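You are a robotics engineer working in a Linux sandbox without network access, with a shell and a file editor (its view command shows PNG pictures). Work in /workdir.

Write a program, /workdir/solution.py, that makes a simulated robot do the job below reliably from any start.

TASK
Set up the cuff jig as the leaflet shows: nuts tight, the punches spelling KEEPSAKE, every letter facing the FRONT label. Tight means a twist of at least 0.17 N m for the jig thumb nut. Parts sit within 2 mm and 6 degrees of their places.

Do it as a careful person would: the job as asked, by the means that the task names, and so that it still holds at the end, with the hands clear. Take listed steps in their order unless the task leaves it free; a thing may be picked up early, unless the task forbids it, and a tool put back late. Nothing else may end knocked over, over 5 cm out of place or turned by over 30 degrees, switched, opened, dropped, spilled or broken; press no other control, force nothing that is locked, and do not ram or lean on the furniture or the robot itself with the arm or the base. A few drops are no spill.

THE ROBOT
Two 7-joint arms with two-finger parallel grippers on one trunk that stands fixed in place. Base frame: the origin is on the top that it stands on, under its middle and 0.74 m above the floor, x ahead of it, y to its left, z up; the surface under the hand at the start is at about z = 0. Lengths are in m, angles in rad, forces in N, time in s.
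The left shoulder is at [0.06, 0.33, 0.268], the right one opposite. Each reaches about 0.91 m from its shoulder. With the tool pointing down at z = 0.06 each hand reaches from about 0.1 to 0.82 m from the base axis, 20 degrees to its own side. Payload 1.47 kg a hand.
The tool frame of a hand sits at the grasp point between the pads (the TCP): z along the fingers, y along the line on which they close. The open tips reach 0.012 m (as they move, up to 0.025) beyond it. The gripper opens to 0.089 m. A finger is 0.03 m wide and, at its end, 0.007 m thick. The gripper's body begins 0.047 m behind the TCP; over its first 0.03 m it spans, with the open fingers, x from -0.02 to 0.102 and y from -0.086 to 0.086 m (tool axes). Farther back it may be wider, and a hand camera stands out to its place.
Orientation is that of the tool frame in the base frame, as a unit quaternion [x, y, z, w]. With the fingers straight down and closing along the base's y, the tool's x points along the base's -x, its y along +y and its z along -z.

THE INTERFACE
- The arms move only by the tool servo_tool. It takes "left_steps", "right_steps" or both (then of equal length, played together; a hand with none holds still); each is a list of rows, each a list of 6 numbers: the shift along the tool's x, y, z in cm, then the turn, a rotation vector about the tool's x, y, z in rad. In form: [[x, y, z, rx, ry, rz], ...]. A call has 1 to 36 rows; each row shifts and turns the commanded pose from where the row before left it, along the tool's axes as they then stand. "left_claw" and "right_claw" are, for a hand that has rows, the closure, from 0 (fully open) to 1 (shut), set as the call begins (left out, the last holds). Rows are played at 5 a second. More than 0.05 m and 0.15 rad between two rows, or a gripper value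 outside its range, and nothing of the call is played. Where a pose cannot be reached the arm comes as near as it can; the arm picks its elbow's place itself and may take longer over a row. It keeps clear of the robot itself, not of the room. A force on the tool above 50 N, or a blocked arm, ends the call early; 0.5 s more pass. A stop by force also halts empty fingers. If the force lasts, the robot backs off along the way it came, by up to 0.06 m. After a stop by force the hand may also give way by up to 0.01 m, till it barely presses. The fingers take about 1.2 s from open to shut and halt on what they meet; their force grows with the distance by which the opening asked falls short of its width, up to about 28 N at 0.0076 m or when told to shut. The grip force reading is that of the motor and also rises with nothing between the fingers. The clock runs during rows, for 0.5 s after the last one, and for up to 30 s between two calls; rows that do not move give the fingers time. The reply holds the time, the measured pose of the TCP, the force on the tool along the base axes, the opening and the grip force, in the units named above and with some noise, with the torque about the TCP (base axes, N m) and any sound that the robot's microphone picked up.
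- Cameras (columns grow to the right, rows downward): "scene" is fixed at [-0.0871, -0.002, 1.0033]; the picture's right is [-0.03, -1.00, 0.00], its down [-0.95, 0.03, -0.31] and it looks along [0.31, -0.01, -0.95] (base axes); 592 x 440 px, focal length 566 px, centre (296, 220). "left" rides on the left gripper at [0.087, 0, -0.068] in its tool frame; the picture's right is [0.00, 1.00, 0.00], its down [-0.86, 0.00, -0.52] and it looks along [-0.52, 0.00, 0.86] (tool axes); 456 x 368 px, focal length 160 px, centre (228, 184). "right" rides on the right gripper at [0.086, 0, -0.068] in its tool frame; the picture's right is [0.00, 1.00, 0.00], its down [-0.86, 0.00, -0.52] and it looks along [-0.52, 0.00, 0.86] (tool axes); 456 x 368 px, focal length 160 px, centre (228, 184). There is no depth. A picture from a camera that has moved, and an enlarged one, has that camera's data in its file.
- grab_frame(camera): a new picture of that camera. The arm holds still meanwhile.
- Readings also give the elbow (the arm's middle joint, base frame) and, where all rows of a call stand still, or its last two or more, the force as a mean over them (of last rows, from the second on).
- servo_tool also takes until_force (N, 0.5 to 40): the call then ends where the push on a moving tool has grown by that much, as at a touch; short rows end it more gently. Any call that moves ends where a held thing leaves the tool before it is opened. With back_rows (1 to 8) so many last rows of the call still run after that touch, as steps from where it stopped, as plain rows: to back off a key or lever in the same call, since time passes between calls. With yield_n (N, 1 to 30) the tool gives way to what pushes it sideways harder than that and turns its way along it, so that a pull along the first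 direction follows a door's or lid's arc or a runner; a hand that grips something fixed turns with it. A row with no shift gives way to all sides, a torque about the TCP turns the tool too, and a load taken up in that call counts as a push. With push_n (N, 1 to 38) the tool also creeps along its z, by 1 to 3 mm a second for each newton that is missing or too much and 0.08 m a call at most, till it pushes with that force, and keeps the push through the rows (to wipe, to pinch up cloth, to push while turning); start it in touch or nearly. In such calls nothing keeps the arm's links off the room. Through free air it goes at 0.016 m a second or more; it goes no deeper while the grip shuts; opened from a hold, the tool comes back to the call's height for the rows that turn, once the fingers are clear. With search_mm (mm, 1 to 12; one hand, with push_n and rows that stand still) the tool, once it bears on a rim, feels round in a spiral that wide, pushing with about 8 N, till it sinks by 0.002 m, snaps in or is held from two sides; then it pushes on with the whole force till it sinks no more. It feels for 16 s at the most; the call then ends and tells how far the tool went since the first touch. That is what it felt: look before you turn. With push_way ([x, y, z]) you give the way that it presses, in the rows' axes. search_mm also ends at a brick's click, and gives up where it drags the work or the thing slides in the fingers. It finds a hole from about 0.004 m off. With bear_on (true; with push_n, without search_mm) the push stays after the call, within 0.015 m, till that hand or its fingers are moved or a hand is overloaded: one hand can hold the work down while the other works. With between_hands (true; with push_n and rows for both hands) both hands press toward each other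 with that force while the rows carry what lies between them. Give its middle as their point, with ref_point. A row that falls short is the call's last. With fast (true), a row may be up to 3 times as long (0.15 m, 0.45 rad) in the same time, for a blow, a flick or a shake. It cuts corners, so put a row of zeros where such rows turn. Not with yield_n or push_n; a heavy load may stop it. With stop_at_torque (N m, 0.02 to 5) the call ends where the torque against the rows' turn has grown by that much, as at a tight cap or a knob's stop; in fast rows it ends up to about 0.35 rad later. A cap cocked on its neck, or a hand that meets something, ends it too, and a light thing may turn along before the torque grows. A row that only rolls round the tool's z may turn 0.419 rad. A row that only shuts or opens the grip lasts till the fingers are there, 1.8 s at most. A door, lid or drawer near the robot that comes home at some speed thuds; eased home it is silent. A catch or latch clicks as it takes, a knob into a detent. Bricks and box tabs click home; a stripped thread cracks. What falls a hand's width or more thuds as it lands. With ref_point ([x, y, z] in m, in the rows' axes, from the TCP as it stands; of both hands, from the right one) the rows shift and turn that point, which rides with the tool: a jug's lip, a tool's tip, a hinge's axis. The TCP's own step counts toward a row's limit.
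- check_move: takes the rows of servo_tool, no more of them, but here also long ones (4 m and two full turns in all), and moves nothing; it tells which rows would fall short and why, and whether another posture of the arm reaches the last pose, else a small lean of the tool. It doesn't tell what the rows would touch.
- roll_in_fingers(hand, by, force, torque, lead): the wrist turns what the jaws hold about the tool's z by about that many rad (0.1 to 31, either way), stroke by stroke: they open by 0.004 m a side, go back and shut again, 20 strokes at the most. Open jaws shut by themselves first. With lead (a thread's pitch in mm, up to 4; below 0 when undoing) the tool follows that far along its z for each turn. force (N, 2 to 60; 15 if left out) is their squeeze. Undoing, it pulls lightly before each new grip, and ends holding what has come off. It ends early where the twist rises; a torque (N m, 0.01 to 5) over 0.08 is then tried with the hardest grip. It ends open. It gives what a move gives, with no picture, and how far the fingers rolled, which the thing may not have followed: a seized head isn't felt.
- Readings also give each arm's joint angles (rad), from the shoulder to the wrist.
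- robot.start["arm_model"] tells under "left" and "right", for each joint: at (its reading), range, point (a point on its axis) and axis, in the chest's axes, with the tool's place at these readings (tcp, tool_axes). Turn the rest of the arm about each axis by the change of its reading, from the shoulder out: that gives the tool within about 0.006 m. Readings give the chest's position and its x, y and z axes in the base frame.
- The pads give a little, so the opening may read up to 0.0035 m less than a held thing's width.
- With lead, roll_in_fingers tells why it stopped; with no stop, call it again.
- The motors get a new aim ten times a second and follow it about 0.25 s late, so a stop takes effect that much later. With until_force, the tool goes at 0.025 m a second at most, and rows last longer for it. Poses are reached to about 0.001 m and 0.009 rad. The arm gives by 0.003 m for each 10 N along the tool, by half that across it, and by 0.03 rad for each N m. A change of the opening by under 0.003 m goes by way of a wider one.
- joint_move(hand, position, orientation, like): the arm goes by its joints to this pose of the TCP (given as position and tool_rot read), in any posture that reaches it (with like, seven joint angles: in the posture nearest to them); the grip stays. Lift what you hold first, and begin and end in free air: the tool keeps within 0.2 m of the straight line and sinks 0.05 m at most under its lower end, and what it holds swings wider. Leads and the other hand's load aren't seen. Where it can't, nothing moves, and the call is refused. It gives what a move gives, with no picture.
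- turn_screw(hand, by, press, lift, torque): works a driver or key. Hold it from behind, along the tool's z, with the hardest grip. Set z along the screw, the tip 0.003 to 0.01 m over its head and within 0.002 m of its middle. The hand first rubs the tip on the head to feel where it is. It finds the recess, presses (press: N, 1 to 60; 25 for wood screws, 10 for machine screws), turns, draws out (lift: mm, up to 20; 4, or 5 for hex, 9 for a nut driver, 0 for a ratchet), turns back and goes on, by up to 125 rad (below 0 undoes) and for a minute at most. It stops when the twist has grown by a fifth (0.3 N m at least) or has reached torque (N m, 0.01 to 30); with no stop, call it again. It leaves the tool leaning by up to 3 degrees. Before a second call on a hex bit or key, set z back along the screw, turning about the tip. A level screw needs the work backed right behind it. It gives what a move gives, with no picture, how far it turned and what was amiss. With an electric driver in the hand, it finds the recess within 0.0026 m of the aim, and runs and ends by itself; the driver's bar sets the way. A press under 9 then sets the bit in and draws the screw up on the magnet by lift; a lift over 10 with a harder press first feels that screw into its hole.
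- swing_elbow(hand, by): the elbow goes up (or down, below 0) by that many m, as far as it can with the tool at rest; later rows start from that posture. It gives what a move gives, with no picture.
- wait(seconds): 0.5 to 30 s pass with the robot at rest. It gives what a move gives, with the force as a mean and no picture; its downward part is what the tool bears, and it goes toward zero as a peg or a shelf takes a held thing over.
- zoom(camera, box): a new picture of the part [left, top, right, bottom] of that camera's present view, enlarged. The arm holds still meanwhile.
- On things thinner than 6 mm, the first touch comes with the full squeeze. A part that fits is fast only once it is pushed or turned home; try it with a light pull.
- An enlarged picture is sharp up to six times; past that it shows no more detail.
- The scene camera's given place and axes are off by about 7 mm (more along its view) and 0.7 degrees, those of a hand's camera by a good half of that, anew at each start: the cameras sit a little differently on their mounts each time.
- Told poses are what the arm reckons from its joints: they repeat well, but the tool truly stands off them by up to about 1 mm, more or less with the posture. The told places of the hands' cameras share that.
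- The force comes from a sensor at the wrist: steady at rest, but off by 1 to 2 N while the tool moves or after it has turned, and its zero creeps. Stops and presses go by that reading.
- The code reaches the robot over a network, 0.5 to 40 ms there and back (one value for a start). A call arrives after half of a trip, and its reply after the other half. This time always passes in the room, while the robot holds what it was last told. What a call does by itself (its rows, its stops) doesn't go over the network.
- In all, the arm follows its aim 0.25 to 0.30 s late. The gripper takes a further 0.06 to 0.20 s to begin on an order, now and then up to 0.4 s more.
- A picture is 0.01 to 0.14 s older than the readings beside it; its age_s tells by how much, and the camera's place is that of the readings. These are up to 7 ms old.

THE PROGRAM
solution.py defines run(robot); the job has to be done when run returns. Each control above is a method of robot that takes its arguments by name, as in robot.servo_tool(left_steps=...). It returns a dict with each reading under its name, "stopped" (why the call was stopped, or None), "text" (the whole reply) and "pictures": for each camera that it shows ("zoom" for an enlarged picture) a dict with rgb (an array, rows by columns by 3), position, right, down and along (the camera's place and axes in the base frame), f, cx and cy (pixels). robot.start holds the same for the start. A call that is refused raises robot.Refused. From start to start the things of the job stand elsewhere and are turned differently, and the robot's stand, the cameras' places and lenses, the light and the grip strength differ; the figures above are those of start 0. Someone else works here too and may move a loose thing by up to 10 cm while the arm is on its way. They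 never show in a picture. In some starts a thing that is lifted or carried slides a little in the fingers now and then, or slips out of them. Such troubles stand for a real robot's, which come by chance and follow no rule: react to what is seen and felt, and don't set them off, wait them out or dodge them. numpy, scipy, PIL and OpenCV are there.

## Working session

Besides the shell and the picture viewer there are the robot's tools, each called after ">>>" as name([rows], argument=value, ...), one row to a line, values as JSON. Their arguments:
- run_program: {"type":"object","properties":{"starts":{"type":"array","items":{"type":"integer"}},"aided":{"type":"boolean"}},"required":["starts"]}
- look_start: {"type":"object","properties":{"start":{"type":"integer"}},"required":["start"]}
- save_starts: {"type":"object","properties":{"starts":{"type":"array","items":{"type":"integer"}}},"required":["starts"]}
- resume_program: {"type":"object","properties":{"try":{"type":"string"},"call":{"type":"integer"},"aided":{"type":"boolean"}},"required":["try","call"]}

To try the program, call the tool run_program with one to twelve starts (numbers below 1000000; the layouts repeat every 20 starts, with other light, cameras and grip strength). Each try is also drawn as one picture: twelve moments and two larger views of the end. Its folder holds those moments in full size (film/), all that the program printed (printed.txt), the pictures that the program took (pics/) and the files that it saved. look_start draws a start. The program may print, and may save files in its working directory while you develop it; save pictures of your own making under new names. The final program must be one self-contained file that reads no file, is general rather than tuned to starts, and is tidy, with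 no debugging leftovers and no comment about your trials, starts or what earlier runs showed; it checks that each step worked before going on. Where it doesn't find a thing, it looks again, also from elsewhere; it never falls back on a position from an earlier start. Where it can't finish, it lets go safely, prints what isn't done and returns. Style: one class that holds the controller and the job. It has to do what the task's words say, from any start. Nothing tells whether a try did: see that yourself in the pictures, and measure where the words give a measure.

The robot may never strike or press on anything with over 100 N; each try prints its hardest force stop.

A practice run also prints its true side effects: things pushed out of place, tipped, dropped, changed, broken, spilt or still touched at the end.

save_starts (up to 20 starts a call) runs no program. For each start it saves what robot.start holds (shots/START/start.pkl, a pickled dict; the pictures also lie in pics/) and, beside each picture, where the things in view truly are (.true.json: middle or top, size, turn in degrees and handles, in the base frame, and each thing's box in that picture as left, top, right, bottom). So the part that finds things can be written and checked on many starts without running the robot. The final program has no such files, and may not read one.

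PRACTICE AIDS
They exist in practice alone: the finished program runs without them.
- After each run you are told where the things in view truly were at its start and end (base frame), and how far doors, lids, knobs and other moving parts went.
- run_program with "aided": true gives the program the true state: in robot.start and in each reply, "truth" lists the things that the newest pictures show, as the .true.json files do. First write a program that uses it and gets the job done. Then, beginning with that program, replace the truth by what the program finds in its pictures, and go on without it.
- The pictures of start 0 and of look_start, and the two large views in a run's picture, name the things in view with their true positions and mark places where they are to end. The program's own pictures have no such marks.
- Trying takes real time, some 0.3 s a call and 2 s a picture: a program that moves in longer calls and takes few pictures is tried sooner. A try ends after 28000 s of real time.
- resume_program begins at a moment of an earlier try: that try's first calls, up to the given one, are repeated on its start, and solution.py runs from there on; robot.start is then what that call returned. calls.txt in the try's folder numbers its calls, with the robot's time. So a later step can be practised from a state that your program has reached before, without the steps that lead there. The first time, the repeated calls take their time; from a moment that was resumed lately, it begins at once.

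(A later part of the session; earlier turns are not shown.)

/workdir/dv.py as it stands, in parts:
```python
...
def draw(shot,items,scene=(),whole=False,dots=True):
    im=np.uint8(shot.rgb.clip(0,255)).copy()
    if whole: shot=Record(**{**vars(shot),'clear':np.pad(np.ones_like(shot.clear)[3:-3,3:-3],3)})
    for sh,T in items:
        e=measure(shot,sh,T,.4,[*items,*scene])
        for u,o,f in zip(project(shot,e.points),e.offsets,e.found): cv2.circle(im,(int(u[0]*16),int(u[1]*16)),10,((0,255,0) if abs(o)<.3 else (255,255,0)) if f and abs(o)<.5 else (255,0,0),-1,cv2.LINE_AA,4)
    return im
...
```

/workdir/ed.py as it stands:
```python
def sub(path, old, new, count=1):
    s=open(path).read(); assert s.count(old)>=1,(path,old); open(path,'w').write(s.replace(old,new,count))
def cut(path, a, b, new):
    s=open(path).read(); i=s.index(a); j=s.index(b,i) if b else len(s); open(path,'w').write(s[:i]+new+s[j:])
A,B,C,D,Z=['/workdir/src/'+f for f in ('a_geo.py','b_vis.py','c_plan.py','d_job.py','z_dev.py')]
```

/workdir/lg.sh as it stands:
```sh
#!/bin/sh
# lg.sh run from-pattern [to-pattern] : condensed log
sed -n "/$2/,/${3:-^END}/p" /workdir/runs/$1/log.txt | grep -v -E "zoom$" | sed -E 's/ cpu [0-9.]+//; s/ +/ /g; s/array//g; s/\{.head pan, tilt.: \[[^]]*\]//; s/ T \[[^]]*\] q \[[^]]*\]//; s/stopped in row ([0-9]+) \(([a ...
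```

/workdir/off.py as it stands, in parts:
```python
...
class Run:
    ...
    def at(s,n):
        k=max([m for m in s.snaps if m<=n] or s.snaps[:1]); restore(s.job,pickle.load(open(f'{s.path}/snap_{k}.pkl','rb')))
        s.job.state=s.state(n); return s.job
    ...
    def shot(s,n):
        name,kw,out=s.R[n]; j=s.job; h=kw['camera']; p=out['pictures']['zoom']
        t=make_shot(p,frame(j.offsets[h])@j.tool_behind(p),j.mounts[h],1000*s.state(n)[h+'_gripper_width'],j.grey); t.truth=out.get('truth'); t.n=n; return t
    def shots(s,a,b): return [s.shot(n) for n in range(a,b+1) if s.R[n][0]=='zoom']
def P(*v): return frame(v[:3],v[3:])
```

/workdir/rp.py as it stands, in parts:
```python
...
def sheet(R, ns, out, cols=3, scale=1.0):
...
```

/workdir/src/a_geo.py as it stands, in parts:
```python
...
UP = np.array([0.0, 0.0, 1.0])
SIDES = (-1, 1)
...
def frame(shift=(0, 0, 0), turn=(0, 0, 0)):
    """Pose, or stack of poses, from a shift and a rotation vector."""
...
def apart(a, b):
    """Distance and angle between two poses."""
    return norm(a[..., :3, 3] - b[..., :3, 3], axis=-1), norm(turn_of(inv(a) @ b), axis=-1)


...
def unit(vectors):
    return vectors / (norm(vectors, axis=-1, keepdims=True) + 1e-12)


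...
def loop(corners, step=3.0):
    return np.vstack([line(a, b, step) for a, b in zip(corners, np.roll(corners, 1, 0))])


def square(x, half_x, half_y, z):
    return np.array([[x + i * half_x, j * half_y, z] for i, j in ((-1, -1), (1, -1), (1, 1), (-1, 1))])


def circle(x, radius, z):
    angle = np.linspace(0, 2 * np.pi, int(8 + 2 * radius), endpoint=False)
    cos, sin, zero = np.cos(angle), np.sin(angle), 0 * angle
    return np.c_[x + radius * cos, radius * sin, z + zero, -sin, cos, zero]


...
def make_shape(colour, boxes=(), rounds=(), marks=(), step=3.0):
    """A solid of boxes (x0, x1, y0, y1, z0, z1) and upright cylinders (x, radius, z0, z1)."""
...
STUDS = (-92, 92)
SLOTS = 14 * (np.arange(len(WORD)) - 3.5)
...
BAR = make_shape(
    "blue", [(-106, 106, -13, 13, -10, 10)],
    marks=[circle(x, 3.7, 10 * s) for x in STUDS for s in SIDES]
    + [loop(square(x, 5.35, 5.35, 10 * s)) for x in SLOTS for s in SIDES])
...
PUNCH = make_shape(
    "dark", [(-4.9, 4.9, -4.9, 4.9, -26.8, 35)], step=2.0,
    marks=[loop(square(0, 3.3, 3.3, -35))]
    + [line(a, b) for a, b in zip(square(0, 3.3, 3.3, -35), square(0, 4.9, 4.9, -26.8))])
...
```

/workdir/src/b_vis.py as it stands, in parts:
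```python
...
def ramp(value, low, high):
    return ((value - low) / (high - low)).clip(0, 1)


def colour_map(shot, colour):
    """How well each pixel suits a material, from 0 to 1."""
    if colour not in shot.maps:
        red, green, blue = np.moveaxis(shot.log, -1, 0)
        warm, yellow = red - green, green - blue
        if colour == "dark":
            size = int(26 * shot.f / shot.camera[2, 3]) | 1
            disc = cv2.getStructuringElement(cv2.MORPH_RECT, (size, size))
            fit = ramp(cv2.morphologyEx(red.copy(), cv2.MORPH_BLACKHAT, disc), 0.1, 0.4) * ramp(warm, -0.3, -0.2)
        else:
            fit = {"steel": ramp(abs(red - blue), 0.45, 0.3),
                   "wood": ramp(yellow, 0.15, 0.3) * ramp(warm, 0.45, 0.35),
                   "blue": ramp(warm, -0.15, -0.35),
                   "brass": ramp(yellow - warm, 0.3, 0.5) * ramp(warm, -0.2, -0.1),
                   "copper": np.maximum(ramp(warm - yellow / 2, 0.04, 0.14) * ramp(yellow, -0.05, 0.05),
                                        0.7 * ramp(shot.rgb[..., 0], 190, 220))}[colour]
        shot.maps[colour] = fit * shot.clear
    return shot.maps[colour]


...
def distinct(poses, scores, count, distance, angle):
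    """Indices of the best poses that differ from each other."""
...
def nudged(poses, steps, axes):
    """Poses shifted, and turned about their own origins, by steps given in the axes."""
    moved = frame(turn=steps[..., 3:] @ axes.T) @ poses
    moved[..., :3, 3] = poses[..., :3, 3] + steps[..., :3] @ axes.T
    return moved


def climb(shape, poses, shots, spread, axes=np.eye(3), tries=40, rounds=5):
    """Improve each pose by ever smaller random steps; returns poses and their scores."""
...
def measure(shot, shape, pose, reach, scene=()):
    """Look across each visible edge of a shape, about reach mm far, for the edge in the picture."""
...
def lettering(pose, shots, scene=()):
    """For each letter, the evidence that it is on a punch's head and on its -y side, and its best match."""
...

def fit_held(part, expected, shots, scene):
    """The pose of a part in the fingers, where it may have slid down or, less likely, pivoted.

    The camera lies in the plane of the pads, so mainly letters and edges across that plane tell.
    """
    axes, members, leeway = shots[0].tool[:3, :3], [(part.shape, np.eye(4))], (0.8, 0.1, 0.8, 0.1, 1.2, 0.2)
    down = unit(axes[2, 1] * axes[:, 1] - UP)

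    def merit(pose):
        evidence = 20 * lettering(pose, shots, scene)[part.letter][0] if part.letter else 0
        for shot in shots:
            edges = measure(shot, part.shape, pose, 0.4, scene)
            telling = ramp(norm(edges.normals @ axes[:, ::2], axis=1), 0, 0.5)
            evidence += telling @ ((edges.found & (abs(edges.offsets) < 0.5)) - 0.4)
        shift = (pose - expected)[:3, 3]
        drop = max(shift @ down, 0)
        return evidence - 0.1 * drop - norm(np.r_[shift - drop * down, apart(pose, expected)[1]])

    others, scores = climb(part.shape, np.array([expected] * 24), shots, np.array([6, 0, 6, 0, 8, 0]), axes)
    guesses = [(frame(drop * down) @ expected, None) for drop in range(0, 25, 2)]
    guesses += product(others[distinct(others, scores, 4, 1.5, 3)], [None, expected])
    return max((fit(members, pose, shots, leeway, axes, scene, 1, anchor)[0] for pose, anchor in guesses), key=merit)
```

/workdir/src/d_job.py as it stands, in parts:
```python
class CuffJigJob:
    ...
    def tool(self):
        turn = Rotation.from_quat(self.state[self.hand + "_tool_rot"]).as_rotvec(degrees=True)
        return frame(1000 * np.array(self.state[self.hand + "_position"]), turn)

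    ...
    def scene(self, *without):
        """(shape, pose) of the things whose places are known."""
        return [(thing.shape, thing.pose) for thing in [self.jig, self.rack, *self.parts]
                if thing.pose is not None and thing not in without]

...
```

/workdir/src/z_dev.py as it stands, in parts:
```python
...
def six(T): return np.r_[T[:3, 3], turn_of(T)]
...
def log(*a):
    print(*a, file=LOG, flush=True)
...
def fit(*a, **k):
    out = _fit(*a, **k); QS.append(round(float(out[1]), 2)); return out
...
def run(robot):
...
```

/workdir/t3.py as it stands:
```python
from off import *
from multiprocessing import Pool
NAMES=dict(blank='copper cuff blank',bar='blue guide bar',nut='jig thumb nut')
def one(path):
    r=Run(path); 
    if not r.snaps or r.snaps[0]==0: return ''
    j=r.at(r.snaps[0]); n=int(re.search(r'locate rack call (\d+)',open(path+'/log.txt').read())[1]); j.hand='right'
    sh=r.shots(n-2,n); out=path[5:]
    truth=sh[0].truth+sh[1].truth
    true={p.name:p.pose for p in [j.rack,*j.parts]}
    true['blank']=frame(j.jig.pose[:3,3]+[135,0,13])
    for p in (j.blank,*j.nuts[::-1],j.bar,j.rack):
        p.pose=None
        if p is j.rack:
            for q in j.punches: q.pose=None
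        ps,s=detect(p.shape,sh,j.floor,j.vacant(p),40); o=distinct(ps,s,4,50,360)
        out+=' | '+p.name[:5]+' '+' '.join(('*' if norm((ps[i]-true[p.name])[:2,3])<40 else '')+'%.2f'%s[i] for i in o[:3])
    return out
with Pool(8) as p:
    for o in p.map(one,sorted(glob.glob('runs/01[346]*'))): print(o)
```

```bash
cd /workdir && ./lg.sh 016_start38 'mount punch 8 .E. call 540' 'mount punch 8 .E. call 617' | grep -v -E ' joint |settle' | cut -c1-170; cat t2.py
```

```text
>> mount punch 8 (E) call 540
 plan punch 8 (E) -> ('grasp', ([ 10. , 0. , 39.8, 0. , 180. , 0. ]), 'guide bar', ([49., 0., 20., 0., 0., 0.])) 
 . 542 servo r t 1190.2 [200. 137.3 149.3 -89.4 0.3 0.3] w 18.5 F [0.1, 0.2, 0.1] 
 . 543 servo r t 1191.2 [200.2 138.4 118.2 -89.4 0.3 0.3] w 18.5 F [0.0, 0.1, 0.1] 
 track punch 8 (E) -> [200.2 148.1 47. 0.3 0.3 -89.7] [0.9] ERR [ 0.2 1.1 -0. ] tilt 0/0.4
 . 545 servo r t 1192.0 [200.4 137.6 110.7 -89.5 0.4 -0.2] w 18.7 F [0.1, 0.1, 0.1] 
 . 546 servo r t 1193.8 [200.1 137.2 86.6 -89.9 0.3 -0.3] w 18.5 F [-0.3, -0.1, 0.0] 
 . 547 servo r t 1195.5 [200.2 137.3 86.7 -89.9 0.3 -0.3] w 10.0 F [0.2, 0.2, 0.1] 
 pick punch 8 (E) -> True 
 . 548 servo r t 1196.7 [199.7 137.2 115.5 -89.9 0.3 -0.3] w 10.0 F [0.2, 0.0, -0.2] 
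 . 549 servo r t 1201.5 [228. -71.5 195.8 -89.9 -0.3 0.8] w 0.0 F [-0.1, -0.3, -0.1] stopped in row 22 (right hand): the held thing left the tool; the commanded pose is n
 carry punch 8 (E) -> None 
 put punch 8 (E) -> None 
 . 550 servo r t 1202.7 [227.9 -71.4 195.8 -89.9 -0.3 0.8] w 18.7 F [0.1, -0.1, -0.2] 
 . 551 servo r t 1203.8 [226.9 -71.9 231.7 -89.9 -0.2 0.8] w 18.7 F [0.0, -0.1, -0.2] 
 seated punch 8 (E) -> False [-107.5 27.8 -43.4 0.8 -0.3 0.3]
 . 552 servo r t 1205.6 [227. -71.7 231.2 -89.9 -0.3 0.8] w 88.5 F [0.1, -0.1, -0.1] 
>> locate punch 8 (E) call 552
 recognise punch 8 (E) -> None [None, None, None, None, None, None, 0.78, 0.78, 0.78, 0.74, 0.74, 0.74, 0.74, 0.74] 
 recognise punch 8 (E) -> [270.1 -12.4 13.3 122.3 -9.3 122.5] ['E', 0.82, 0.82, 0.82, 0.74, 0.74, 0.74, 0.75, 0.75, 0.74] ERR [0.1 0.6 0.3] tilt 90/89.9
 recognise punch 8 (E) -> [270.2 -12.4 12.8 122.6 -9.9 122.7] ['E', 0.85, 0.85, 0.85, 0.72, 0.72, 0.72, 0.72, 0.72, 0.72] ERR [ 0.2 0.6 -0.2] tilt 90/90.0
>> review call 568
 . 569 servo r t 1237.0 [270.4 -12.2 148.4 -3.7 -0. 0. ] w 88.5 F [-0.3, -0.8, 0.1] 
>> locate jig call 569
 recognise jig -> [ 200.4 -119.6 8.2 -0. 0. -90.1] [0.72] ERR [ 0.4 0.4 -0.3] tilt 0/0.0
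 recognise punch 1 (K) -> [201.1 -70.8 72.3 0.7 0.2 -88.8] ['K', 0.88, 0.76] ERR [0.1 0.2 0.3] tilt 0/0.6
 seated punch 1 (K) -> True [-0.3 0.3 0.8 0.3 0.5 1.4]
 seated punch 1 (K) -> True [-0.3 0.3 0.8 0.3 0.5 1.4]
 recognise punch 2 (E) -> [201.1 -85.3 72.3 0.7 -0.1 -89.7] ['E', 0.92, 0.8] ERR [0.1 0.7 0.3] tilt 0/0.7
 seated punch 2 (E) -> True [0.2 0.4 0.7 0.5 0.4 0.5]
 seated punch 2 (E) -> True [0.2 0.4 0.7 0.5 0.4 0.5]
 recognise punch 3 (E) -> [201. -99.1 72.3 0.5 -0.2 -89.3] ['E', 0.89, 0.75] ERR [-0. 0.9 0.3] tilt 0/0.5
 seated punch 3 (E) -> True [0.1 0.3 0.7 0.5 0.3 1. ]
 seated punch 3 (E) -> True [0.1 0.3 0.7 0.5 0.3 1. ]
 recognise punch 4 (P) -> [ 200.9 -113.2 72.2 0.5 -0.2 -89.4] ['P', 0.93, 0.74] ERR [0.9 0.8 0.2] tilt 0/0.5
 seated punch 4 (P) -> True [0.2 0.3 0.6 0.5 0.2 0.8]
 seated punch 4 (P) -> True [0.2 0.3 0.6 0.5 0.2 0.8]
 recognise punch 5 (S) -> [ 200.9 -127.2 72.2 0.2 -0.4 -91. ] ['S', 0.92, 0.73] ERR [0.9 0.8 0.2] tilt 0/0.4
 seated punch 5 (S) -> True [ 0.2 0.3 0.6 0.4 -0.1 -0.7]
 seated punch 5 (S) -> True [ 0.2 0.3 0.6 0.4 -0.1 -0.7]
 recognise punch 6 (A) -> [ 200.6 -140.9 72.2 0.2 -0.5 -91.4] ['A', 0.9, 0.75] ERR [0.6 0.1 0.2] tilt 0/0.5
 seated punch 6 (A) -> True [-0.1 0.1 0.6 0.4 -0.2 -1.1]
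 seated punch 6 (A) -> True [-0.1 0.1 0.6 0.4 -0.2 -1.1]
 recognise punch 7 (K) -> [ 200.7 -155.1 72.1 -0.2 -0.8 -91.4] ['K', 0.87, 0.77] ERR [ 0.7 -0.1 0.1] tilt 0/0.8
 seated punch 7 (K) -> True [ 0. 0.3 0.5 0.4 -0.6 -1.1]
 seated punch 7 (K) -> True [ 0. 0.3 0.5 0.4 -0.6 -1.1]
 seated punch 8 (E) -> False [-156.9 69.2 -58.8 -75.8 -64.7 -75.6]
>> mount punch 8 (E) call 584
 plan punch 8 (E) -> ('grasp', ([ 26.1, 0. , 28.5, -0. , -120. , -0. ]), 'rack', ([-17., 30., 39., -0., -0., -90.])) 
 . 586 servo r t 1275.1 [298.3 -17.1 152.9 171.1 -30. -0.3] w 18.7 F [1.0, -0.5, -0.3] 
 . 587 servo r t 1276.7 [298.4 -17.3 71.1 171.1 -30.1 -0.3] w 18.7 F [0.8, -0.2, -0.1] 
 track punch 8 (E) -> [269.8 -12.7 12.8 122.7 -10.5 123.2] [0.98] ERR [-0.2 0.3 -0.2] tilt 90/89.9
 . 589 servo r t 1277.5 [297.4 -17.9 63. 171.6 -29.5 -0.4] w 18.7 F [0.6, 0.2, 0.2] 
 . 590 servo r t 1279.5 [297.3 -17.4 38.5 171.5 -30.1 -0.9] w 18.7 F [0.3, 0.0, 0.2] 
 . 591 servo r t 1281.2 [298.2 -17.7 38.4 171.3 -30.1 -0.9] w 10.0 F [-0.1, -0.2, 0.1] 
 pick punch 8 (E) -> True 
 . 592 servo r t 1282.0 [298.1 -18. 46.3 171.3 -29.9 -0.9] w 10.0 F [0.0, -0.1, -0.6] 
 . 593 servo r t 1288.8 [ 233.7 113.5 115.3 -179.9 60.2 -0.1] w 10.0 F [-1.2, 0.8, 0.0] 
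 carry punch 8 (E) -> None 
 track rack -> None [0.28] 
 sight punch 8 (E) -> [2] slid [-3. 0. 2.5 0. -0.3 -0. ] ERR [ 1.1 0.6 -4. ] tilt 0/0.1
>> locate rack call 594
 . 595 servo r t 1290.9 [ 234.7 112.3 253.6 -179.8 60.1 0.1] w 10.0 F [-1.0, 0.6, -0.4] 
 recognise rack -> [230.3 96.8 8.1 0. 0. -89.9] [0.79, 0.79, 0.79, 0.79, 0.79, 0.5] 
 . 602 servo r t 1308.9 [ 234.2 114.4 148.8 -179.4 60.5 0.1] w 10.0 F [-1.3, 1.0, -0.1] 
 . 603 servo r t 1309.8 [234.6 114.1 118.5 180. 60.5 0. ] w 10.0 F [-1.3, 0.7, -0.2] 
 carry punch 8 (E) -> None 
 track rack -> None [0.24] 
 sight punch 8 (E) -> [2] slid [-1.4 0. 1.1 0. -0.6 0. ] ERR [ 1.5 0.1 -5.4] tilt 1/0.4
 . 605 servo r t 1311.4 [233.1 113.4 109.6 180. 60.9 -0. ] w 10.0 F [-1.2, 1.0, 0.1] 
 track rack -> None [0.28] 
 sight punch 8 (E) -> [2] slid [-1.3 0. 1.2 0. -0.4 0. ] ERR [ 1.4 0.4 -5.1] tilt 1/0.3
 . 607 servo r t 1315.3 [233.2 113.8 80. 180. 60.9 -0. ] w 10.0 F [0.2, -0.2, -0.7] 
 lower [ 233.2 113.8 80.9 -155.4 -0.1 -90.9] -> -0.9169843951723493 
 put punch 8 (E) -> [ 260.3 113.9 47.1 -0. 0. -179.9] 
 . 608 servo r t 1316.2 [233.2 113.8 80.1 180. 60.9 -0. ] w 19.2 F [0.2, -0.1, -0.1] 
 . 609 servo r t 1317.4 [233.1 113.6 114.8 180. 60.9 -0. ] w 19.2 F [0.0, 0.0, -0.2] 
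 seated punch 8 (E) -> False [-283.1 58.8 -24.4 -0. 0. -89.7]
 . 610 servo r t 1319.4 [233. 113.6 114.8 180. 60.9 -0. ] w 88.5 F [0.0, 0.0, -0.2] 
>> locate punch 8 (E) call 610
 . 611 servo r t 1321.0 [ 233.2 113.5 256.5 -179.7 60.7 0. ] w 88.5 F [-0.1, -0.2, -0.1] 
 recognise punch 8 (E) -> [259.8 113.8 46.5 -0.2 -0.2 178.6] ['E', 0.92, 0.92, 0.92, 0.81, 0.79, 0.79, 0.81, 0.79, 0.8] ERR [-0.2 0.8 -0.5] tilt 0/0.2
 seated punch 8 (E) -> False [-283. 58.3 -25. -0. 0.2 -91.2]
>> mount punch 8 (E) call 617
exec(open('off.py').read())
NAMES = dict(copper='copper cuff blank', blue='blue guide bar', brass='jig thumb nut', dark='cuff punch')
def cases(run):
    L=open(run+'/log.txt').read().split('\n'); zs=[]; k=0
    for l in L:
        if l.startswith('>> mount'): n0=int(l.split()[-1]); name=l[9:l.index(' call')]; k=0
        if l.startswith('   plan ') and 'grasp' in l: g=P(*np.array(re.findall(r'\[([^]]*)\]',l)[0].split(','),float))
        if l.endswith('zoom'): zs.append(int(l.split()[1]))
        elif l.startswith('     .'): zs=[]
        if l.startswith('   sight'):
            k+=1
            if k<=2: yield n0,name,g,list(zs)
rng=np.random.default_rng(1)
for run in sys.argv[2:]:
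    run='runs/'+run; r=Run(run)
    for n0,name,g,zs in cases(run):
        if sys.argv[1] not in name: continue
        j=r.at(n0); part=[p for p in j.parts if p.name==name][0]; shots=[r.shot(n) for n in zs]
        exp=shots[0].tool@inv(g); axes=shots[0].tool[:3,:3]; down = unit(axes[2, 1] * axes[:, 1] - UP)
        c=[np.array(t['centre'])*1000 for s in shots for t in s.truth if t['name']==NAMES[part.shape.colour]]
        c=min(c,key=lambda c:norm(c-exp[:3,3])) if c else exp[:3,3]*np.nan
        o=[]; t=time.time()
        for s in (0,rng.uniform(2,14)):
            pose=fit_held(part,frame(-s*down)@exp,shots,j.scene(part))
            o.append('s%4.1f %s r%4.1f'%(s,((pose[:3,3]-c)@axes)[::2].round(1),turn_of(pose@inv(exp))@axes[:,1]))
        print(run[9:],name[:9],zs[0],'true',((c-exp[:3,3])@axes)[::2].round(1),'|',' | '.join(o),'%.1fs'%((time.time()-t)/2))
```

```bash
cd /workdir && python3 - <<'E'
import re,glob,numpy as np
np.set_printoptions(precision=1,suppress=True,linewidth=200)
for f in sorted(glob.glob('runs/016*/log.txt')):
    t=open(f).read()
    print(f[5:-8], re.findall(r'calibrate -> None \[[^]]*\] (\[[^]]*\])',t)[:1])
    for k in ('blank','guide','left nut','right nut','punch'):
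        e=np.array([list(map(float,m.split())) for m in re.findall(r'sight '+k+r'.*ERR \[([^]]*)\]',t)])
        if len(e): print('   ',k,len(e),'mean',e.mean(0),'max',abs(e).max(0), e[:,1] if k=='punch' else '')
E
cat > t4.py <<'E'
from off import *
r=Run('runs/016_start24'); j=r.at(400); ims=[]
for n,n0,i in ((411,400,5),(474,463,7)):
    j=r.at(n0); s=r.shot(n); part=j.punches[i]; exp=s.tool@inv(P(10,0,39.8,0,180,0))
    pose=fit_held(part,exp,[s],j.scene(part))
    c=min([np.array(t['centre'])*1000 for t in s.truth if t['name']=='cuff punch'],key=lambda c:norm(c-exp[:3,3]))
    tr=exp.copy(); tr[:3,3]=c
    print(six(exp),six(pose),c)
    ims+=[draw(s,[(PUNCH,p)],j.scene(part)) for p in (exp,pose,tr)]
sheet('v/a.png',ims,3)
E
python3 t4.py
```

```text
016_start23 ['[ 2.  -2.2  1.1]']
016_start24 ['[ 1.9 -3.5  0.7]']
    blank 2 mean [ 0.  -0.8 -1.1] max [0.2 1.3 1.2] 
    guide 2 mean [ 0.   0.4 -0.5] max [0.1 0.7 0.9] 
    left nut 2 mean [0.9 0.3 0.5] max [1.2 0.6 0.6] 
    right nut 2 mean [0.  0.2 0.9] max [0.3 0.3 1. ] 
    punch 22 mean [ 0.  -0.3 -0.1] max [0.9 2.4 3.3] [ 0.5 -0.2 -0.4  0.8 -0.2 -0.1 -0.7 -1.   0.1  0.  -2.2  2.1  2.4  0.3  0.5 -0.6 -0.1 -2.2 -1.8 -2.  -0.7 -0.5]
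016_start26 ['[ 5.3  0.7 -8.7]']
    blank 2 mean [ 0.  -1.9 -1.8] max [0.5 2.  2.3] 
    guide 2 mean [-0.5  0.1 -0.9] max [0.7 0.4 1.5] 
    left nut 2 mean [ 0.3 -0.4 -0.4] max [0.5 0.7 0.7] 
    right nut 2 mean [-0.2  0.2  0.3] max [0.2 0.2 0.5] 
    punch 16 mean [-0.1  0.5 -0.7] max [2.  1.8 1.8] [-0.  -0.2  0.6  0.6  0.5  1.8 -0.2  0.   0.6  1.6 -0.6 -0.2  1.2  0.8  0.6  0.7]
016_start27 ['[-2.1  2.1 -1. ]']
    blank 2 mean [ 0.2 -0.8  0.3] max [0.2 0.8 0.4] 
    guide 3 mean [ 0.2  0.2 -1.1] max [0.4 0.6 1.3] 
    left nut 2 mean [-0.3  0.3  0.4] max [0.5 0.3 0.7] 
    right nut 2 mean [-0.3 -0.3 -0.3] max [0.6 0.4 0.4] 
    punch 16 mean [0.1 0.2 0. ] max [0.5 1.4 1.5] [ 0.  -0.1 -0.1 -0.1 -0.3 -0.   0.4  0.2  0.1  0.   1.4  0.6  0.1 -0.2  0.7  0.3]
016_start29 ['[ 0.5  0.2 -4.7]']
    blank 2 mean [ 0.1 -0.3  0.3] max [0.2 0.6 0.6] 
    guide 2 mean [-0.3  0.3 -0.8] max [0.5 0.5 0.9] 
    left nut 2 mean [0.1 0.9 0.2] max [0.2 1.4 0.3] 
    right nut 2 mean [-0.1  0.2  0. ] max [0.7 0.4 0.2] 
    punch 16 mean [-0.1  0.  -0.3] max [0.8 0.8 1.4] [-0.1 -0.2 -0.3 -0.1  0.6 -0.2 -0.2 -0.   0.8  0.7  0.3 -0.4 -0.3 -0.4  0.2  0.1]
016_start34 ['[1.2 0.5 0.1]']
    blank 2 mean [ 0.1 -1.1 -0.5] max [0.1 1.3 0.8] 
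    guide 3 mean [-0.1 -0.7 -0.6] max [0.2 1.1 0.8] 
    left nut 2 mean [0.1 0.2 0.2] max [0.1 0.3 0.5] 
    right nut 2 mean [-0.6 -0.4 -0.3] max [0.6 0.6 0.6] 
    punch 16 mean [-0.   0.  -0.2] max [1.3 1.  1. ] [-0.3 -0.5  0.1 -0.1  0.9  1.  -1.  -0.8  0.  -0.   0.6  0.6  0.3  0.9 -0.5 -0.7]
016_start36 ['[ 4.4 -2.7  0.1]']
    blank 2 mean [-0.2 -0.3 -0.2] max [0.2 0.3 0.3] 
    guide 2 mean [ 0.1  0.2 -1.4] max [0.1 0.2 1.8] 
    left nut 2 mean [-1.5 -0.8 -1. ] max [1.6 0.8 1.1] 
    right nut 2 mean [-0.9 -0.3 -0.6] max [1.5 0.5 0.6] 
    punch 16 mean [ 0.2 -0.1 -0.3] max [0.9 1.6 1.5] [ 0.1 -0.6  0.6  0.5  0.   0.3  0.5 -0.6  0.   0.9 -0.8 -1.6  0.4  0.2 -0.8 -1.1]
016_start38 ['[-4.  -1.5  1.1]']
    blank 2 mean [ 0.2 -0.8 -0.5] max [0.8 1.  0.5] 
    guide 13 mean [-0.   1.9 -0.4] max [0.6 3.  1.2] 
    left nut 2 mean [0.9 0.8 0.2] max [0.9 1.1 0.3] 
    right nut 2 mean [-0.2  0.   0.1] max [0.4 0.  0.2] 
    punch 19 mean [ 0.4  0.5 -0.6] max [1.5 1.2 5.4] [ 0.7  0.7  0.9  0.1  0.5  0.3  0.8  1.2  0.3  0.6  0.1  1.   0.3  0.8  0.6  0.1  0.4  0.1 -0.1]
[ 198.85 -141.58  111.63    0.08   -0.19  -90.13] [ 198.88 -142.96  108.3     3.97    3.69  -90.08] [ 199. -141.  111.]
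[ 199.6  -168.95  110.39   -0.1     0.27  -89.97] [ 199.57 -172.74  107.16    1.48    1.87  -89.97] [ 200. -170.  110.]
```

View /workdir/v/a.png

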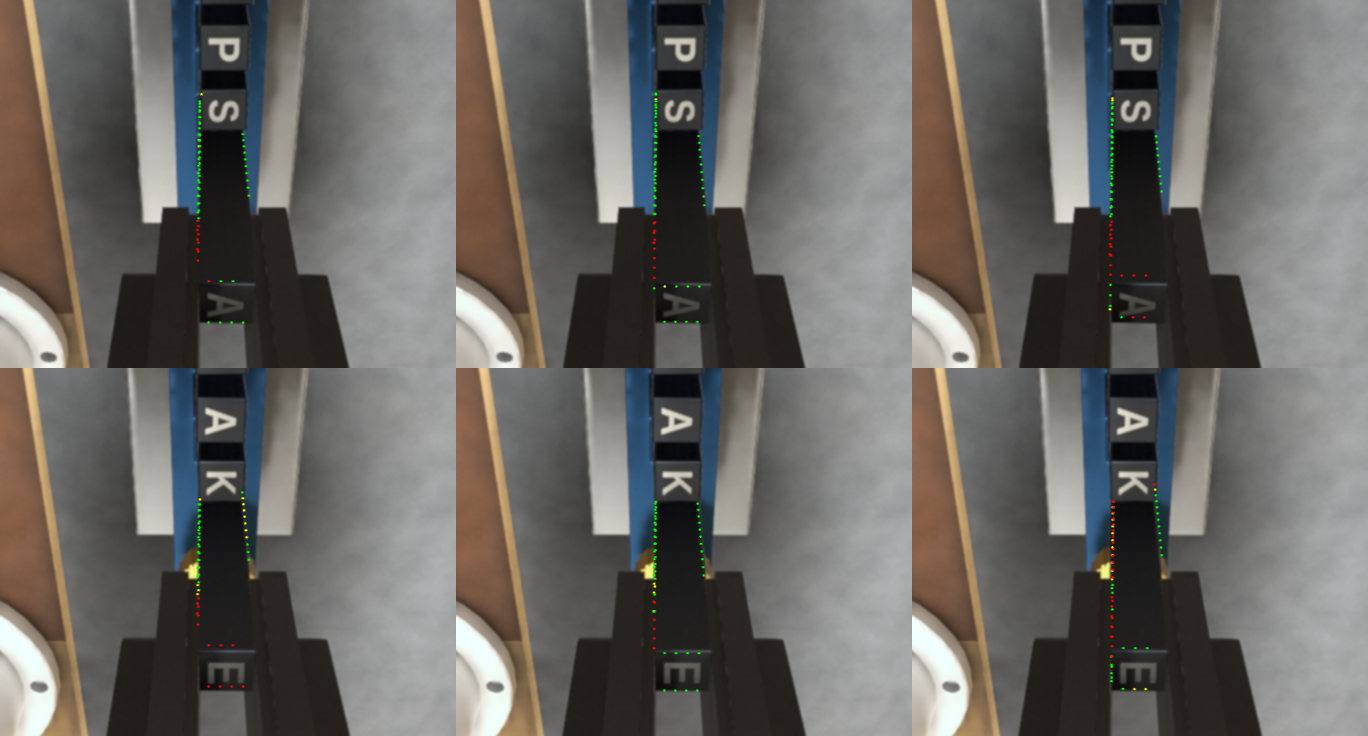

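```bash
cd /workdir && cat > t2.py <<'E'
exec(open('off.py').read())
from multiprocessing import Pool
NAMES = dict(copper='copper cuff blank', blue='blue guide bar', brass='jig thumb nut', dark='cuff punch')
def cases(run):
    L=open(run+'/log.txt').read().split('\n'); zs=[]; k=0
    for l in L:
        if l.startswith('>> mount'): n0=int(l.split()[-1]); name=l[9:l.index(' call')]; k=0
        if l.startswith('   plan ') and 'grasp' in l and k==0: g=P(*np.array(re.findall(r'\[([^]]*)\]',l)[0].split(','),float))
        if l.endswith('zoom'): zs.append(int(l.split()[1]))
        elif l.startswith('     .'): zs=[]
        if l.startswith('   sight'):
            k+=1
            if k<=2: yield n0,name,g,list(zs)
def one(run):
    rng=np.random.default_rng(1); r=Run(run); out=[]
    for n0,name,g,zs in cases(run):
        if sys.argv[1] not in name: continue
        j=r.at(n0); part=[p for p in j.parts if p.name==name][0]; shots=[r.shot(n) for n in zs]
        exp=shots[0].tool@inv(g); axes=shots[0].tool[:3,:3]; down = unit(axes[2, 1] * axes[:, 1] - UP)
        c=[(np.array(t['centre'])*1000,t['tilt']) for s in shots for t in s.truth if t['name']==NAMES[part.shape.colour]]
        if not c: continue
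        c,tilt=min(c,key=lambda c:norm(c[0]-exp[:3,3]))
        if norm(c-exp[:3,3])>25: continue
        for s in (0,rng.uniform(2,12)):
            t=time.time()
            pose=fit_held(part,frame(-s*down)@exp,shots,j.scene(part))
            out.append((run[5:],name[:9],zs[0],round(s,1),((c-exp[:3,3])@axes)[::2].round(1),((pose[:3,3]-c)@axes)[::2].round(1),round(np.degrees(np.arccos(pose[2,2].clip(-1,1)))-tilt,1),time.time()-t))
    return out
with Pool(2) as p: R=sum(p.map(one,sorted(sum([glob.glob('runs/'+a) for a in sys.argv[2:]],[]))),[])
E=np.array([[*r[5],r[6]] for r in R]); print(len(R),'rms',np.sqrt((E**2).mean(0)),'mean',E.mean(0),'time',np.mean([r[7] for r in R]))
for r,e in zip(R,E):
    if (abs(e)>[1.8,2.5,2.5]).any(): print(*r[:7])
E
time python3 t2.py punch '014*' '016*'; time python3 t2.py bar '013*' '014*' '016*'
```

```text
236 rms [0.97 0.89 0.67] mean [-0.49  0.29  0.04] time 0.5512115096641799
016_start24 punch 2 ( 327 0 [-0.6  0.1] [-2.8  2.4] 2.6
016_start24 punch 2 ( 327 3.4 [-0.6  0.1] [-3.8  3.4] 3.2
016_start24 punch 6 ( 411 0 [0.6 0.6] [-2.   2.7] 3.9
016_start24 punch 6 ( 411 9.5 [0.6 0.6] [-1.9  2.2] 2.9
016_start24 punch 8 ( 474 0 [-1.1  0.4] [-2.7  2.8] 2.1
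016_start24 punch 8 ( 474 3.3 [-1.1  0.4] [-2.6  1.5] 0.8
016_start24 punch 8 ( 501 0 [1.  0.5] [-3.9  2. ] 1.1
016_start24 punch 8 ( 501 4.0 [1.  0.5] [-3.6  1.8] 1.2
016_start26 punch 5 ( 384 0 [ 1.6 -0.1] [-1.9  1.6] 0.2
016_start38 punch 5 ( 494 2.3 [1.4 0.4] [-1.9  0.7] 0.1
016_start38 punch 8 ( 594 0 [-0.1 -0.7] [-3.1  2.9] 0.1
016_start38 punch 8 ( 594 5.0 [-0.1 -0.7] [-2.6  2.4] 0.1
016_start38 punch 8 ( 604 0 [-0.3 -0.9] [-3.1  2.8] -0.9
016_start38 punch 8 ( 604 6.5 [-0.3 -0.9] [-2.6  2.5] -0.9
118 rms [ 0.66  0.9  32.5 ] mean [-0.02  0.66 -5.98] time 1.3236257383378887
013_start3 guide bar 113 0 [-0.6  0.6] [0.2 0.5] -176.2
013_start3 guide bar 113 7.1 [-0.6  0.6] [0.3 0.5] -176.2
013_start3 guide bar 116 0 [-0.4  0.7] [0.  0.3] -176.7
013_start3 guide bar 116 11.5 [-0.4  0.7] [-0.   0.4] -176.8
013_start5 guide bar 485 0 [-0.4  7.3] [ 1.9 -1.6] 0.7
016_start38 guide bar 115 0 [0.9 6.7] [-3. -0.] -1.0
016_start38 guide bar 115 7.1 [0.9 6.7] [-2.3 -1.4] -1.6
016_start38 guide bar 119 11.5 [1.2 6.5] [-2.  -0.5] 4.1
real	1m20.269s
user	2m11.554s
sys	0m2.110s
<string>:364: RuntimeWarning: invalid value encountered in divide

real	1m25.545s
user	2m37.322s
sys	0m1.765s
```

```bash
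cd /workdir && python3 - <<'E'
from ed import *
cut(B,'def fit_held','\n\n\n' if False else None,'''def fit_held(part, expected, shots, scene):
    """The pose of a part in the fingers, where it may have slid down or, less likely, pivoted.

    The camera lies in the plane of the pads, so mainly letters and edges across that plane tell.
    """
    axes, members, leeway = shots[0].tool[:3, :3], [(part.shape, np.eye(4))], (0.8, 0.1, 0.8, 0.1, 1.2, 0.2)
    down = unit(axes[2, 1] * axes[:, 1] - UP)

    def merit(pose):
        evidence = 20 * lettering(pose, shots, scene)[part.letter][0] if part.letter else 0
        for shot in shots:
            edges = measure(shot, part.shape, pose, 0.4, scene)
            telling = ramp(norm(edges.normals @ axes[:, ::2], axis=1), 0.05, 0.5)
            evidence += telling @ (edges.found * ramp(abs(edges.offsets), 0.8, 0.3) - 0.4)
        shift = (pose - expected)[:3, 3]
        drop = max(shift @ down, 0)
        return evidence - 0.1 * drop - 1.5 * norm(np.r_[shift - drop * down, apart(pose, expected)[1]])

    def best(guesses):
        poses = [fit(members, pose, shots, leeway, axes, scene, 1, anchor)[0] for pose, anchor in guesses]
        return max(poses, key=merit)

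    others, scores = climb(part.shape, np.array([expected] * 24), shots, np.array([6, 0, 6, 0, 8, 0]), axes)
    pose = best([(frame(drop * down) @ expected, None) for drop in range(0, 25, 2)]
                + list(product(others[distinct(others, scores, 4, 1.5, 3)], [None, expected])))
    nearby = [(frame(shift * axis) @ pose, None) for shift in (-2, 2) for axis in axes.T[::2]]
    return max(pose, best(nearby), key=merit)


''')
E
time python3 t2.py punch '014*' '016*' 013_start5; time python3 t2.py bar '013_start5' '016*'
```

```text
256 rms [0.91 0.81 0.55] mean [-0.43  0.19 -0.02] time 0.7452458031475544
013_start5 punch 2 ( 355 3.4 [ 0.2 -0.4] [-1.9  1.3] -0.9
016_start24 punch 6 ( 411 9.5 [0.6 0.6] [-3.2  2.8] 2.1
016_start24 punch 8 ( 474 0 [-1.1  0.4] [-2.7  2.8] 2.1
016_start24 punch 8 ( 474 3.3 [-1.1  0.4] [-2.6  1.5] 0.8
016_start24 punch 8 ( 501 0 [1.  0.5] [-3.9  2. ] 1.1
016_start24 punch 8 ( 501 4.0 [1.  0.5] [-3.6  1.8] 1.2
016_start26 punch 1 ( 297 0 [0.3 0.9] [-1.9  0.9] 1.4
016_start38 punch 2 ( 435 0 [ 1.1 -0.6] [-2.5  0.9] 0.1
016_start38 punch 8 ( 594 0 [-0.1 -0.7] [-2.6  2.7] 0.1
016_start38 punch 8 ( 594 5.0 [-0.1 -0.7] [-2.6  2.4] 0.1
016_start38 punch 8 ( 604 0 [-0.3 -0.9] [-1.9  2.1] -0.7
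016_start38 punch 8 ( 604 6.5 [-0.3 -0.9] [-2.6  2.5] -0.9
38 rms [0.83 1.58 0.91] mean [0.06 0.34 0.02] time 0.9822654347670706
013_start5 guide bar 485 0 [-0.4  7.3] [ 1.9 -1.6] 0.7
013_start5 guide bar 485 3.4 [-0.4  7.3] [ 1.9 -2. ] 0.8
016_start38 guide bar 115 0 [0.9 6.7] [-3. -0.] -1.0
016_start38 guide bar 119 11.5 [1.2 6.5] [-1.1 -7.8] 4.1
real	1m44.594s
user	3m12.164s
sys	0m1.942s
<string>:364: RuntimeWarning: invalid value encountered in divide

real	0m22.963s
user	0m38.391s
sys	0m0.676s
```

```bash
cd /workdir && cat > t4.py <<'E'
from off import *
r=Run('runs/016_start38'); j=r.at(103); ims=[]
sh=r.shots(115,116); part=j.bar; exp=sh[0].tool@inv(P(-60,0,19.8,180,0,0))
pose=fit_held(part,exp,sh,j.scene(part))
c=min([np.array(t['centre'])*1000 for t in sh[0].truth if t['name']=='blue guide bar'],key=lambda c:norm(c-exp[:3,3]))
axes=sh[0].tool[:3,:3]
tr=nudged(pose,np.r_[(c-pose[:3,3])@axes*[1,0,1],0,-0.8,0],axes)
tr,q=fit([(BAR,np.eye(4))],tr,sh,(0.8, 0.1, 0.8, 0.1, 1.2, 0.2),axes,j.scene(part),1)
print(six(exp),six(pose),c,six(tr),q)
for p in (pose,tr): ims+=[cv2.resize(draw(s,[(BAR,p)],j.scene(part)),None,fx=1.5,fy=1.5) for s in sh]
sheet('v/a.png',ims,2)
E
python3 t4.py
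```

```text
[ 200.16 -120.12   97.7     0.23   -0.44  -89.64] [ 200.19 -117.97   91.      5.04    4.4   -89.56] [ 200. -121.   91.] [ 200.21 -121.17   90.9     5.98    5.34  -89.58] 0.6896551724137931
```

View /workdir/v/a.png

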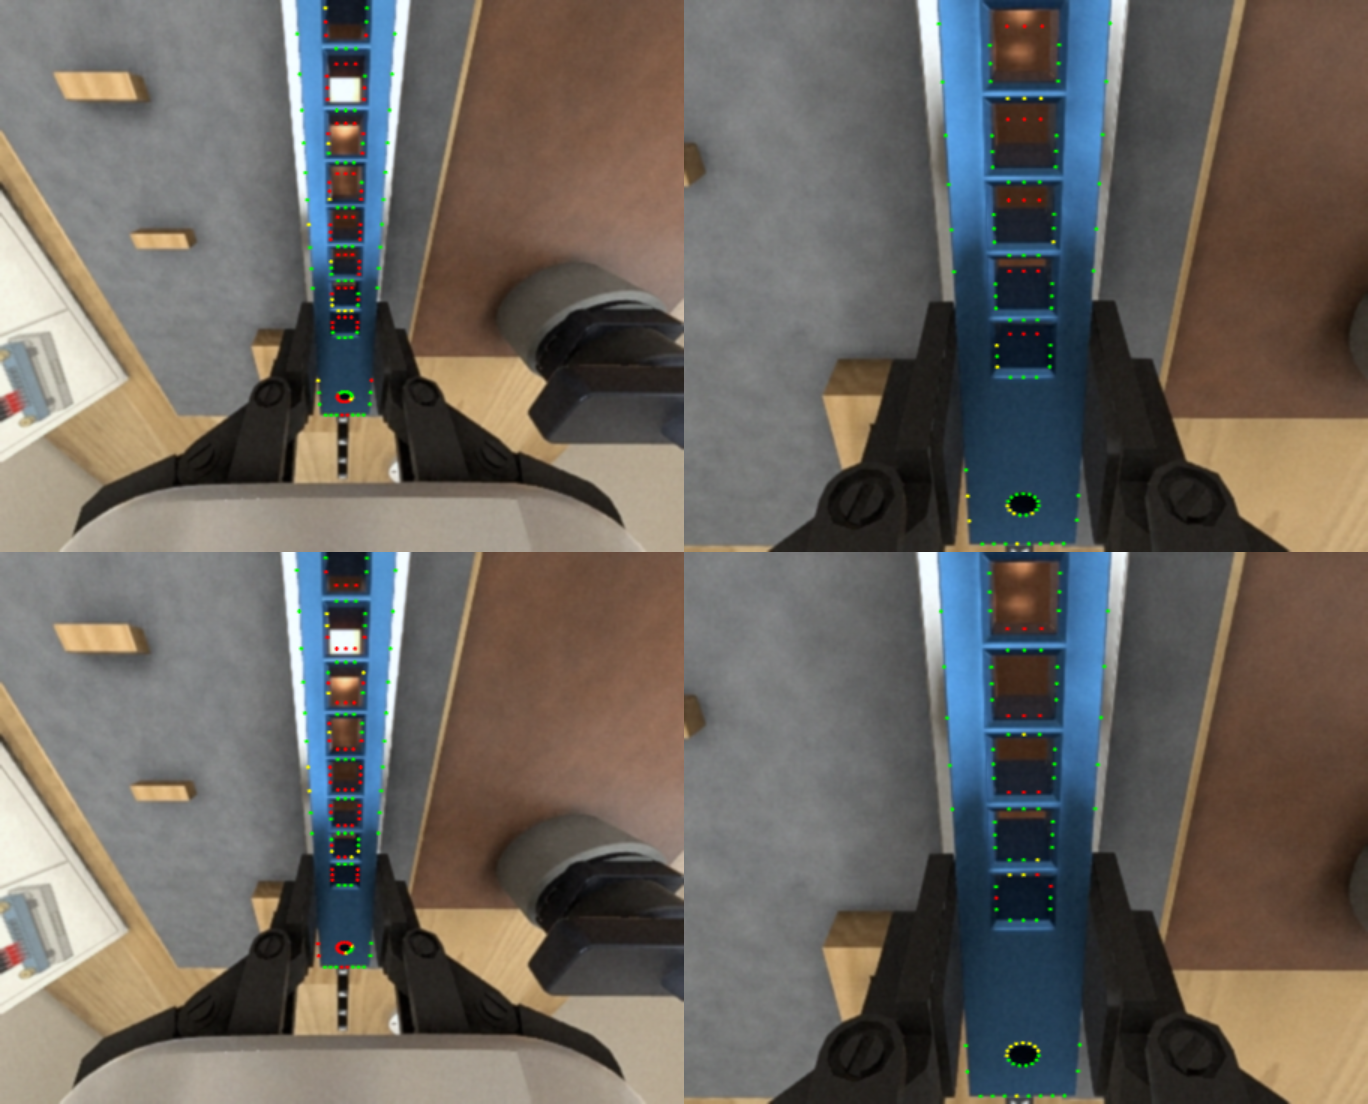

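```bash
cd /workdir && cat > t4.py <<'E'
from off import *
plain=make_shape("blue", [(-106, 106, -13, 13, -10, 10)],marks=[circle(x, 3.7, 10 * s) for x in STUDS for s in SIDES])
tot={}
for run,a,b in (('016_start38',256,266),('016_start29',120,133),('016_start36',118,130),('016_start27',130,143)):
    r=Run('runs/'+run); j=r.at(b); sh=r.shots(a,b)[-6:]
    pose,q=fit([(plain,np.eye(4))],j.bar.pose,sh,reach=1)
    for h in np.arange(5,7.1,0.25):
        for d in np.arange(0,5.1,0.5):
            m=make_shape("blue",marks=[loop(square(x,h,h,10-d)) for x in SLOTS])
            e=[measure(s,m,pose,0.3) for s in sh[3:]]
            tot[h,d]=tot.get((h,d),0)+np.mean(np.concatenate([x.found&(abs(x.offsets)<0.25) for x in e]))/4
print(np.arange(0,5.1,0.5))
for h in np.arange(5,7.1,0.25): print(h,np.array([tot[h,d] for d in np.arange(0,5.1,0.5)]))
sheet('v/a.png',[draw(s,[]) for s in sh[3:]],3)
E
python3 t4.py
```

```text
[0.  0.5 1.  1.5 2.  2.5 3.  3.5 4.  4.5 5. ]
5.0 [0.46 0.41 0.38 0.44 0.38 0.35 0.38 0.39 0.32 0.24 0.21]
5.25 [0.64 0.82 0.75 0.52 0.36 0.32 0.28 0.25 0.22 0.2  0.2 ]
5.5 [0.53 0.65 0.64 0.52 0.47 0.39 0.28 0.23 0.22 0.22 0.25]
5.75 [0.23 0.2  0.34 0.55 0.57 0.48 0.44 0.4  0.33 0.26 0.3 ]
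6.0 [0.14 0.18 0.33 0.42 0.52 0.49 0.46 0.43 0.39 0.36 0.28]
6.25 [0.43 0.43 0.37 0.31 0.36 0.41 0.34 0.32 0.34 0.38 0.36]
6.5 [0.73 0.56 0.29 0.23 0.22 0.27 0.34 0.34 0.35 0.31 0.36]
6.75 [0.56 0.45 0.44 0.36 0.29 0.3  0.33 0.37 0.37 0.31 0.21]
7.0 [0.36 0.48 0.54 0.5  0.42 0.32 0.3  0.29 0.31 0.29 0.23]
```

View /workdir/v/a.png

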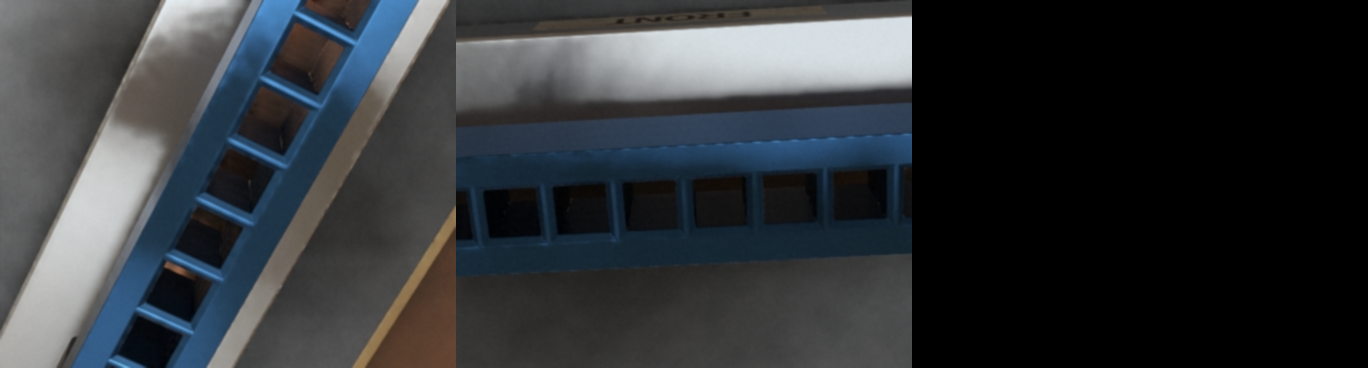

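```bash
cd /workdir && python3 - <<'E'
from ed import *
sub(B,'evidence = 20 * lettering(pose, shots, scene)[part.letter][0] if','evidence = 25 * min(lettering(pose, shots, scene)[part.letter][0], 0.22) if')
sub(B,'0.7 * ramp(shot.rgb[..., 0], 190, 220))}[colour]','0.7 * ramp(shot.rgb[..., 1] / max(shot.rgb[..., 1].max(), 170), 0.7, 0.85))}[colour]')
E
time python3 t2.py punch '014*' '016*' 013_start5; python3 t3.py | cut -c1-40
```

```text
256 rms [0.84 0.78 0.53] mean [-0.36  0.12 -0.03] time 0.5443075373768806
016_start24 punch 6 ( 411 9.5 [0.6 0.6] [-3.2  2.8] 2.1
016_start24 punch 8 ( 474 0 [-1.1  0.4] [-2.7  2.8] 2.1
016_start24 punch 8 ( 474 3.3 [-1.1  0.4] [-2.6  1.5] 0.8
016_start24 punch 8 ( 501 0 [1.  0.5] [-3.9  2. ] 1.1
016_start24 punch 8 ( 501 4.0 [1.  0.5] [-3.6  1.8] 1.2
016_start38 punch 8 ( 594 0 [-0.1 -0.7] [-2.6  2.7] 0.1
016_start38 punch 8 ( 594 5.0 [-0.1 -0.7] [-2.6  2.4] 0.1
016_start38 punch 8 ( 604 0 [-0.3 -0.9] [-2.4  2.7] -0.8
013_start0 | blank *0.68 0.48 0.45 | rig
013_start1 | blank *0.68 0.51 0.43 | rig
013_start10 | blank *0.67 0.42 | right 0
013_start12 | blank *0.77 0.49 0.41 | ri
013_start15 | blank *0.67 0.45 | right *
013_start17 | blank *0.68 0.50 0.40 | ri
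013_start3 | blank *0.67 0.42 | right *0
013_start5 | blank *0.65 | right 0.59 *0
014_start10 | blank *0.68 0.43 | right 0
014_start20 | blank *0.68 0.47 0.45 | ri
014_start21 | blank *0.66 0.53 0.45 | ri
014_start22 | blank *0.61 0.44 0.41 | ri
014_start25 | blank *0.63 0.45 0.41 | ri
014_start31 | blank *0.78 0.59 0.44 | ri
014_start32 | blank *0.73 0.43 0.35 | ri
014_start33 | blank *0.74 0.62 0.46 | ri
016_start23 | blank *0.68 0.48 | right *
016_start24 | blank *0.65 0.46 0.43 | ri
016_start26 | blank 0.80 *0.67 | right 0
016_start27 | blank *0.68 0.45 0.41 | ri
016_start29 | blank *0.66 0.46 0.42 | ri
016_start34 | blank *0.65 0.47 | right 0
016_start36 | blank *0.68 0.48 | right *
016_start38 | blank *0.66 0.48 | right *
real	1m18.256s
user	2m21.622s
sys	0m1.874s
```

```bash
cd /workdir && cat > t4.py <<'E'
from off import *
ims=[]
for run,n,n0,i,g in (('016_start24',501,491,7,P(10,0,39.8,0,180,0)),('016_start38',594,584,7,P(26.1,0,28.5,0,-120,0))):
    r=Run('runs/'+run); j=r.at(n0); s=r.shot(n); part=j.punches[i]; exp=s.tool@inv(g); axes=s.tool[:3,:3]; sc=j.scene(part)
    pose=fit_held(part,exp,[s],sc)
    near=fit([(PUNCH,np.eye(4))],exp,[s],(0.8, 0.1, 0.8, 0.1, 1.2, 0.2),axes,sc,1)[0]
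    for p in (exp,near,pose):
        e=measure(s,PUNCH,p,0.4,sc); t=ramp(norm(e.normals@axes[:,::2],axis=1),0.05,0.5)
        print((p-exp)[:3,3]@axes, lettering(p,[s],sc)['E'], t@(e.found*ramp(abs(e.offsets),.8,.3)-.4), np.where(e.found,e.offsets,9)[t>.5], t[t<.5].sum())
        ims.append(draw(s,[(PUNCH,p)],sc))
sheet('v/a.png',ims,3)
E
python3 t4.py
```

```text
[0. 0. 0.] (np.float64(0.0), np.float64(0.0)) 4.780116037375098 [0.28 0.3  0.34 0.33 0.34 0.36 0.36] 1.8533504424529097
[-0.2   0.01 -0.14] (np.float64(0.0), np.float64(0.0)) 5.324041538008055 [-0.04 -0.02  0.02  0.02  0.03  0.05  0.05] 1.9748170739605038
[-2.82  0.03  2.42] (np.float64(0.38545656204223633), np.float64(0.8854565620422363)) 5.7945848944165 [ 0.03  0.06  0.12  0.15 -0.02 -0.01  0.01  0.01] 1.7888561373545568
[0. 0. 0.] (np.float64(0.3528885841369629), np.float64(0.8528885841369629)) 2.8280746939415127 [ 9.    9.    9.    9.    0.74  0.74  0.67  0.63  0.26  0.3   0.52  0.4  -0.4  -0.42 -0.46] 4.061518945193136
[-0.52  0.   -0.44] (np.float64(0.358884334564209), np.float64(0.858884334564209)) 10.139401522095781 [ 0.09  0.12  0.14  0.15  0.19  0.19  0.18  0.6  -0.07 -0.03 -0.    0.02 -0.4   0.04  0.01] 3.2468704692800356
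[-2.66  0.02  1.94] (np.float64(0.3801727890968323), np.float64(0.8801727890968323)) 11.336428089876879 [-0.05 -0.02 -0.    0.01  0.24  0.24  0.18  0.19  0.11  0.14  0.16  0.19 -0.41  0.04  0.01] 4.329856600448129
```

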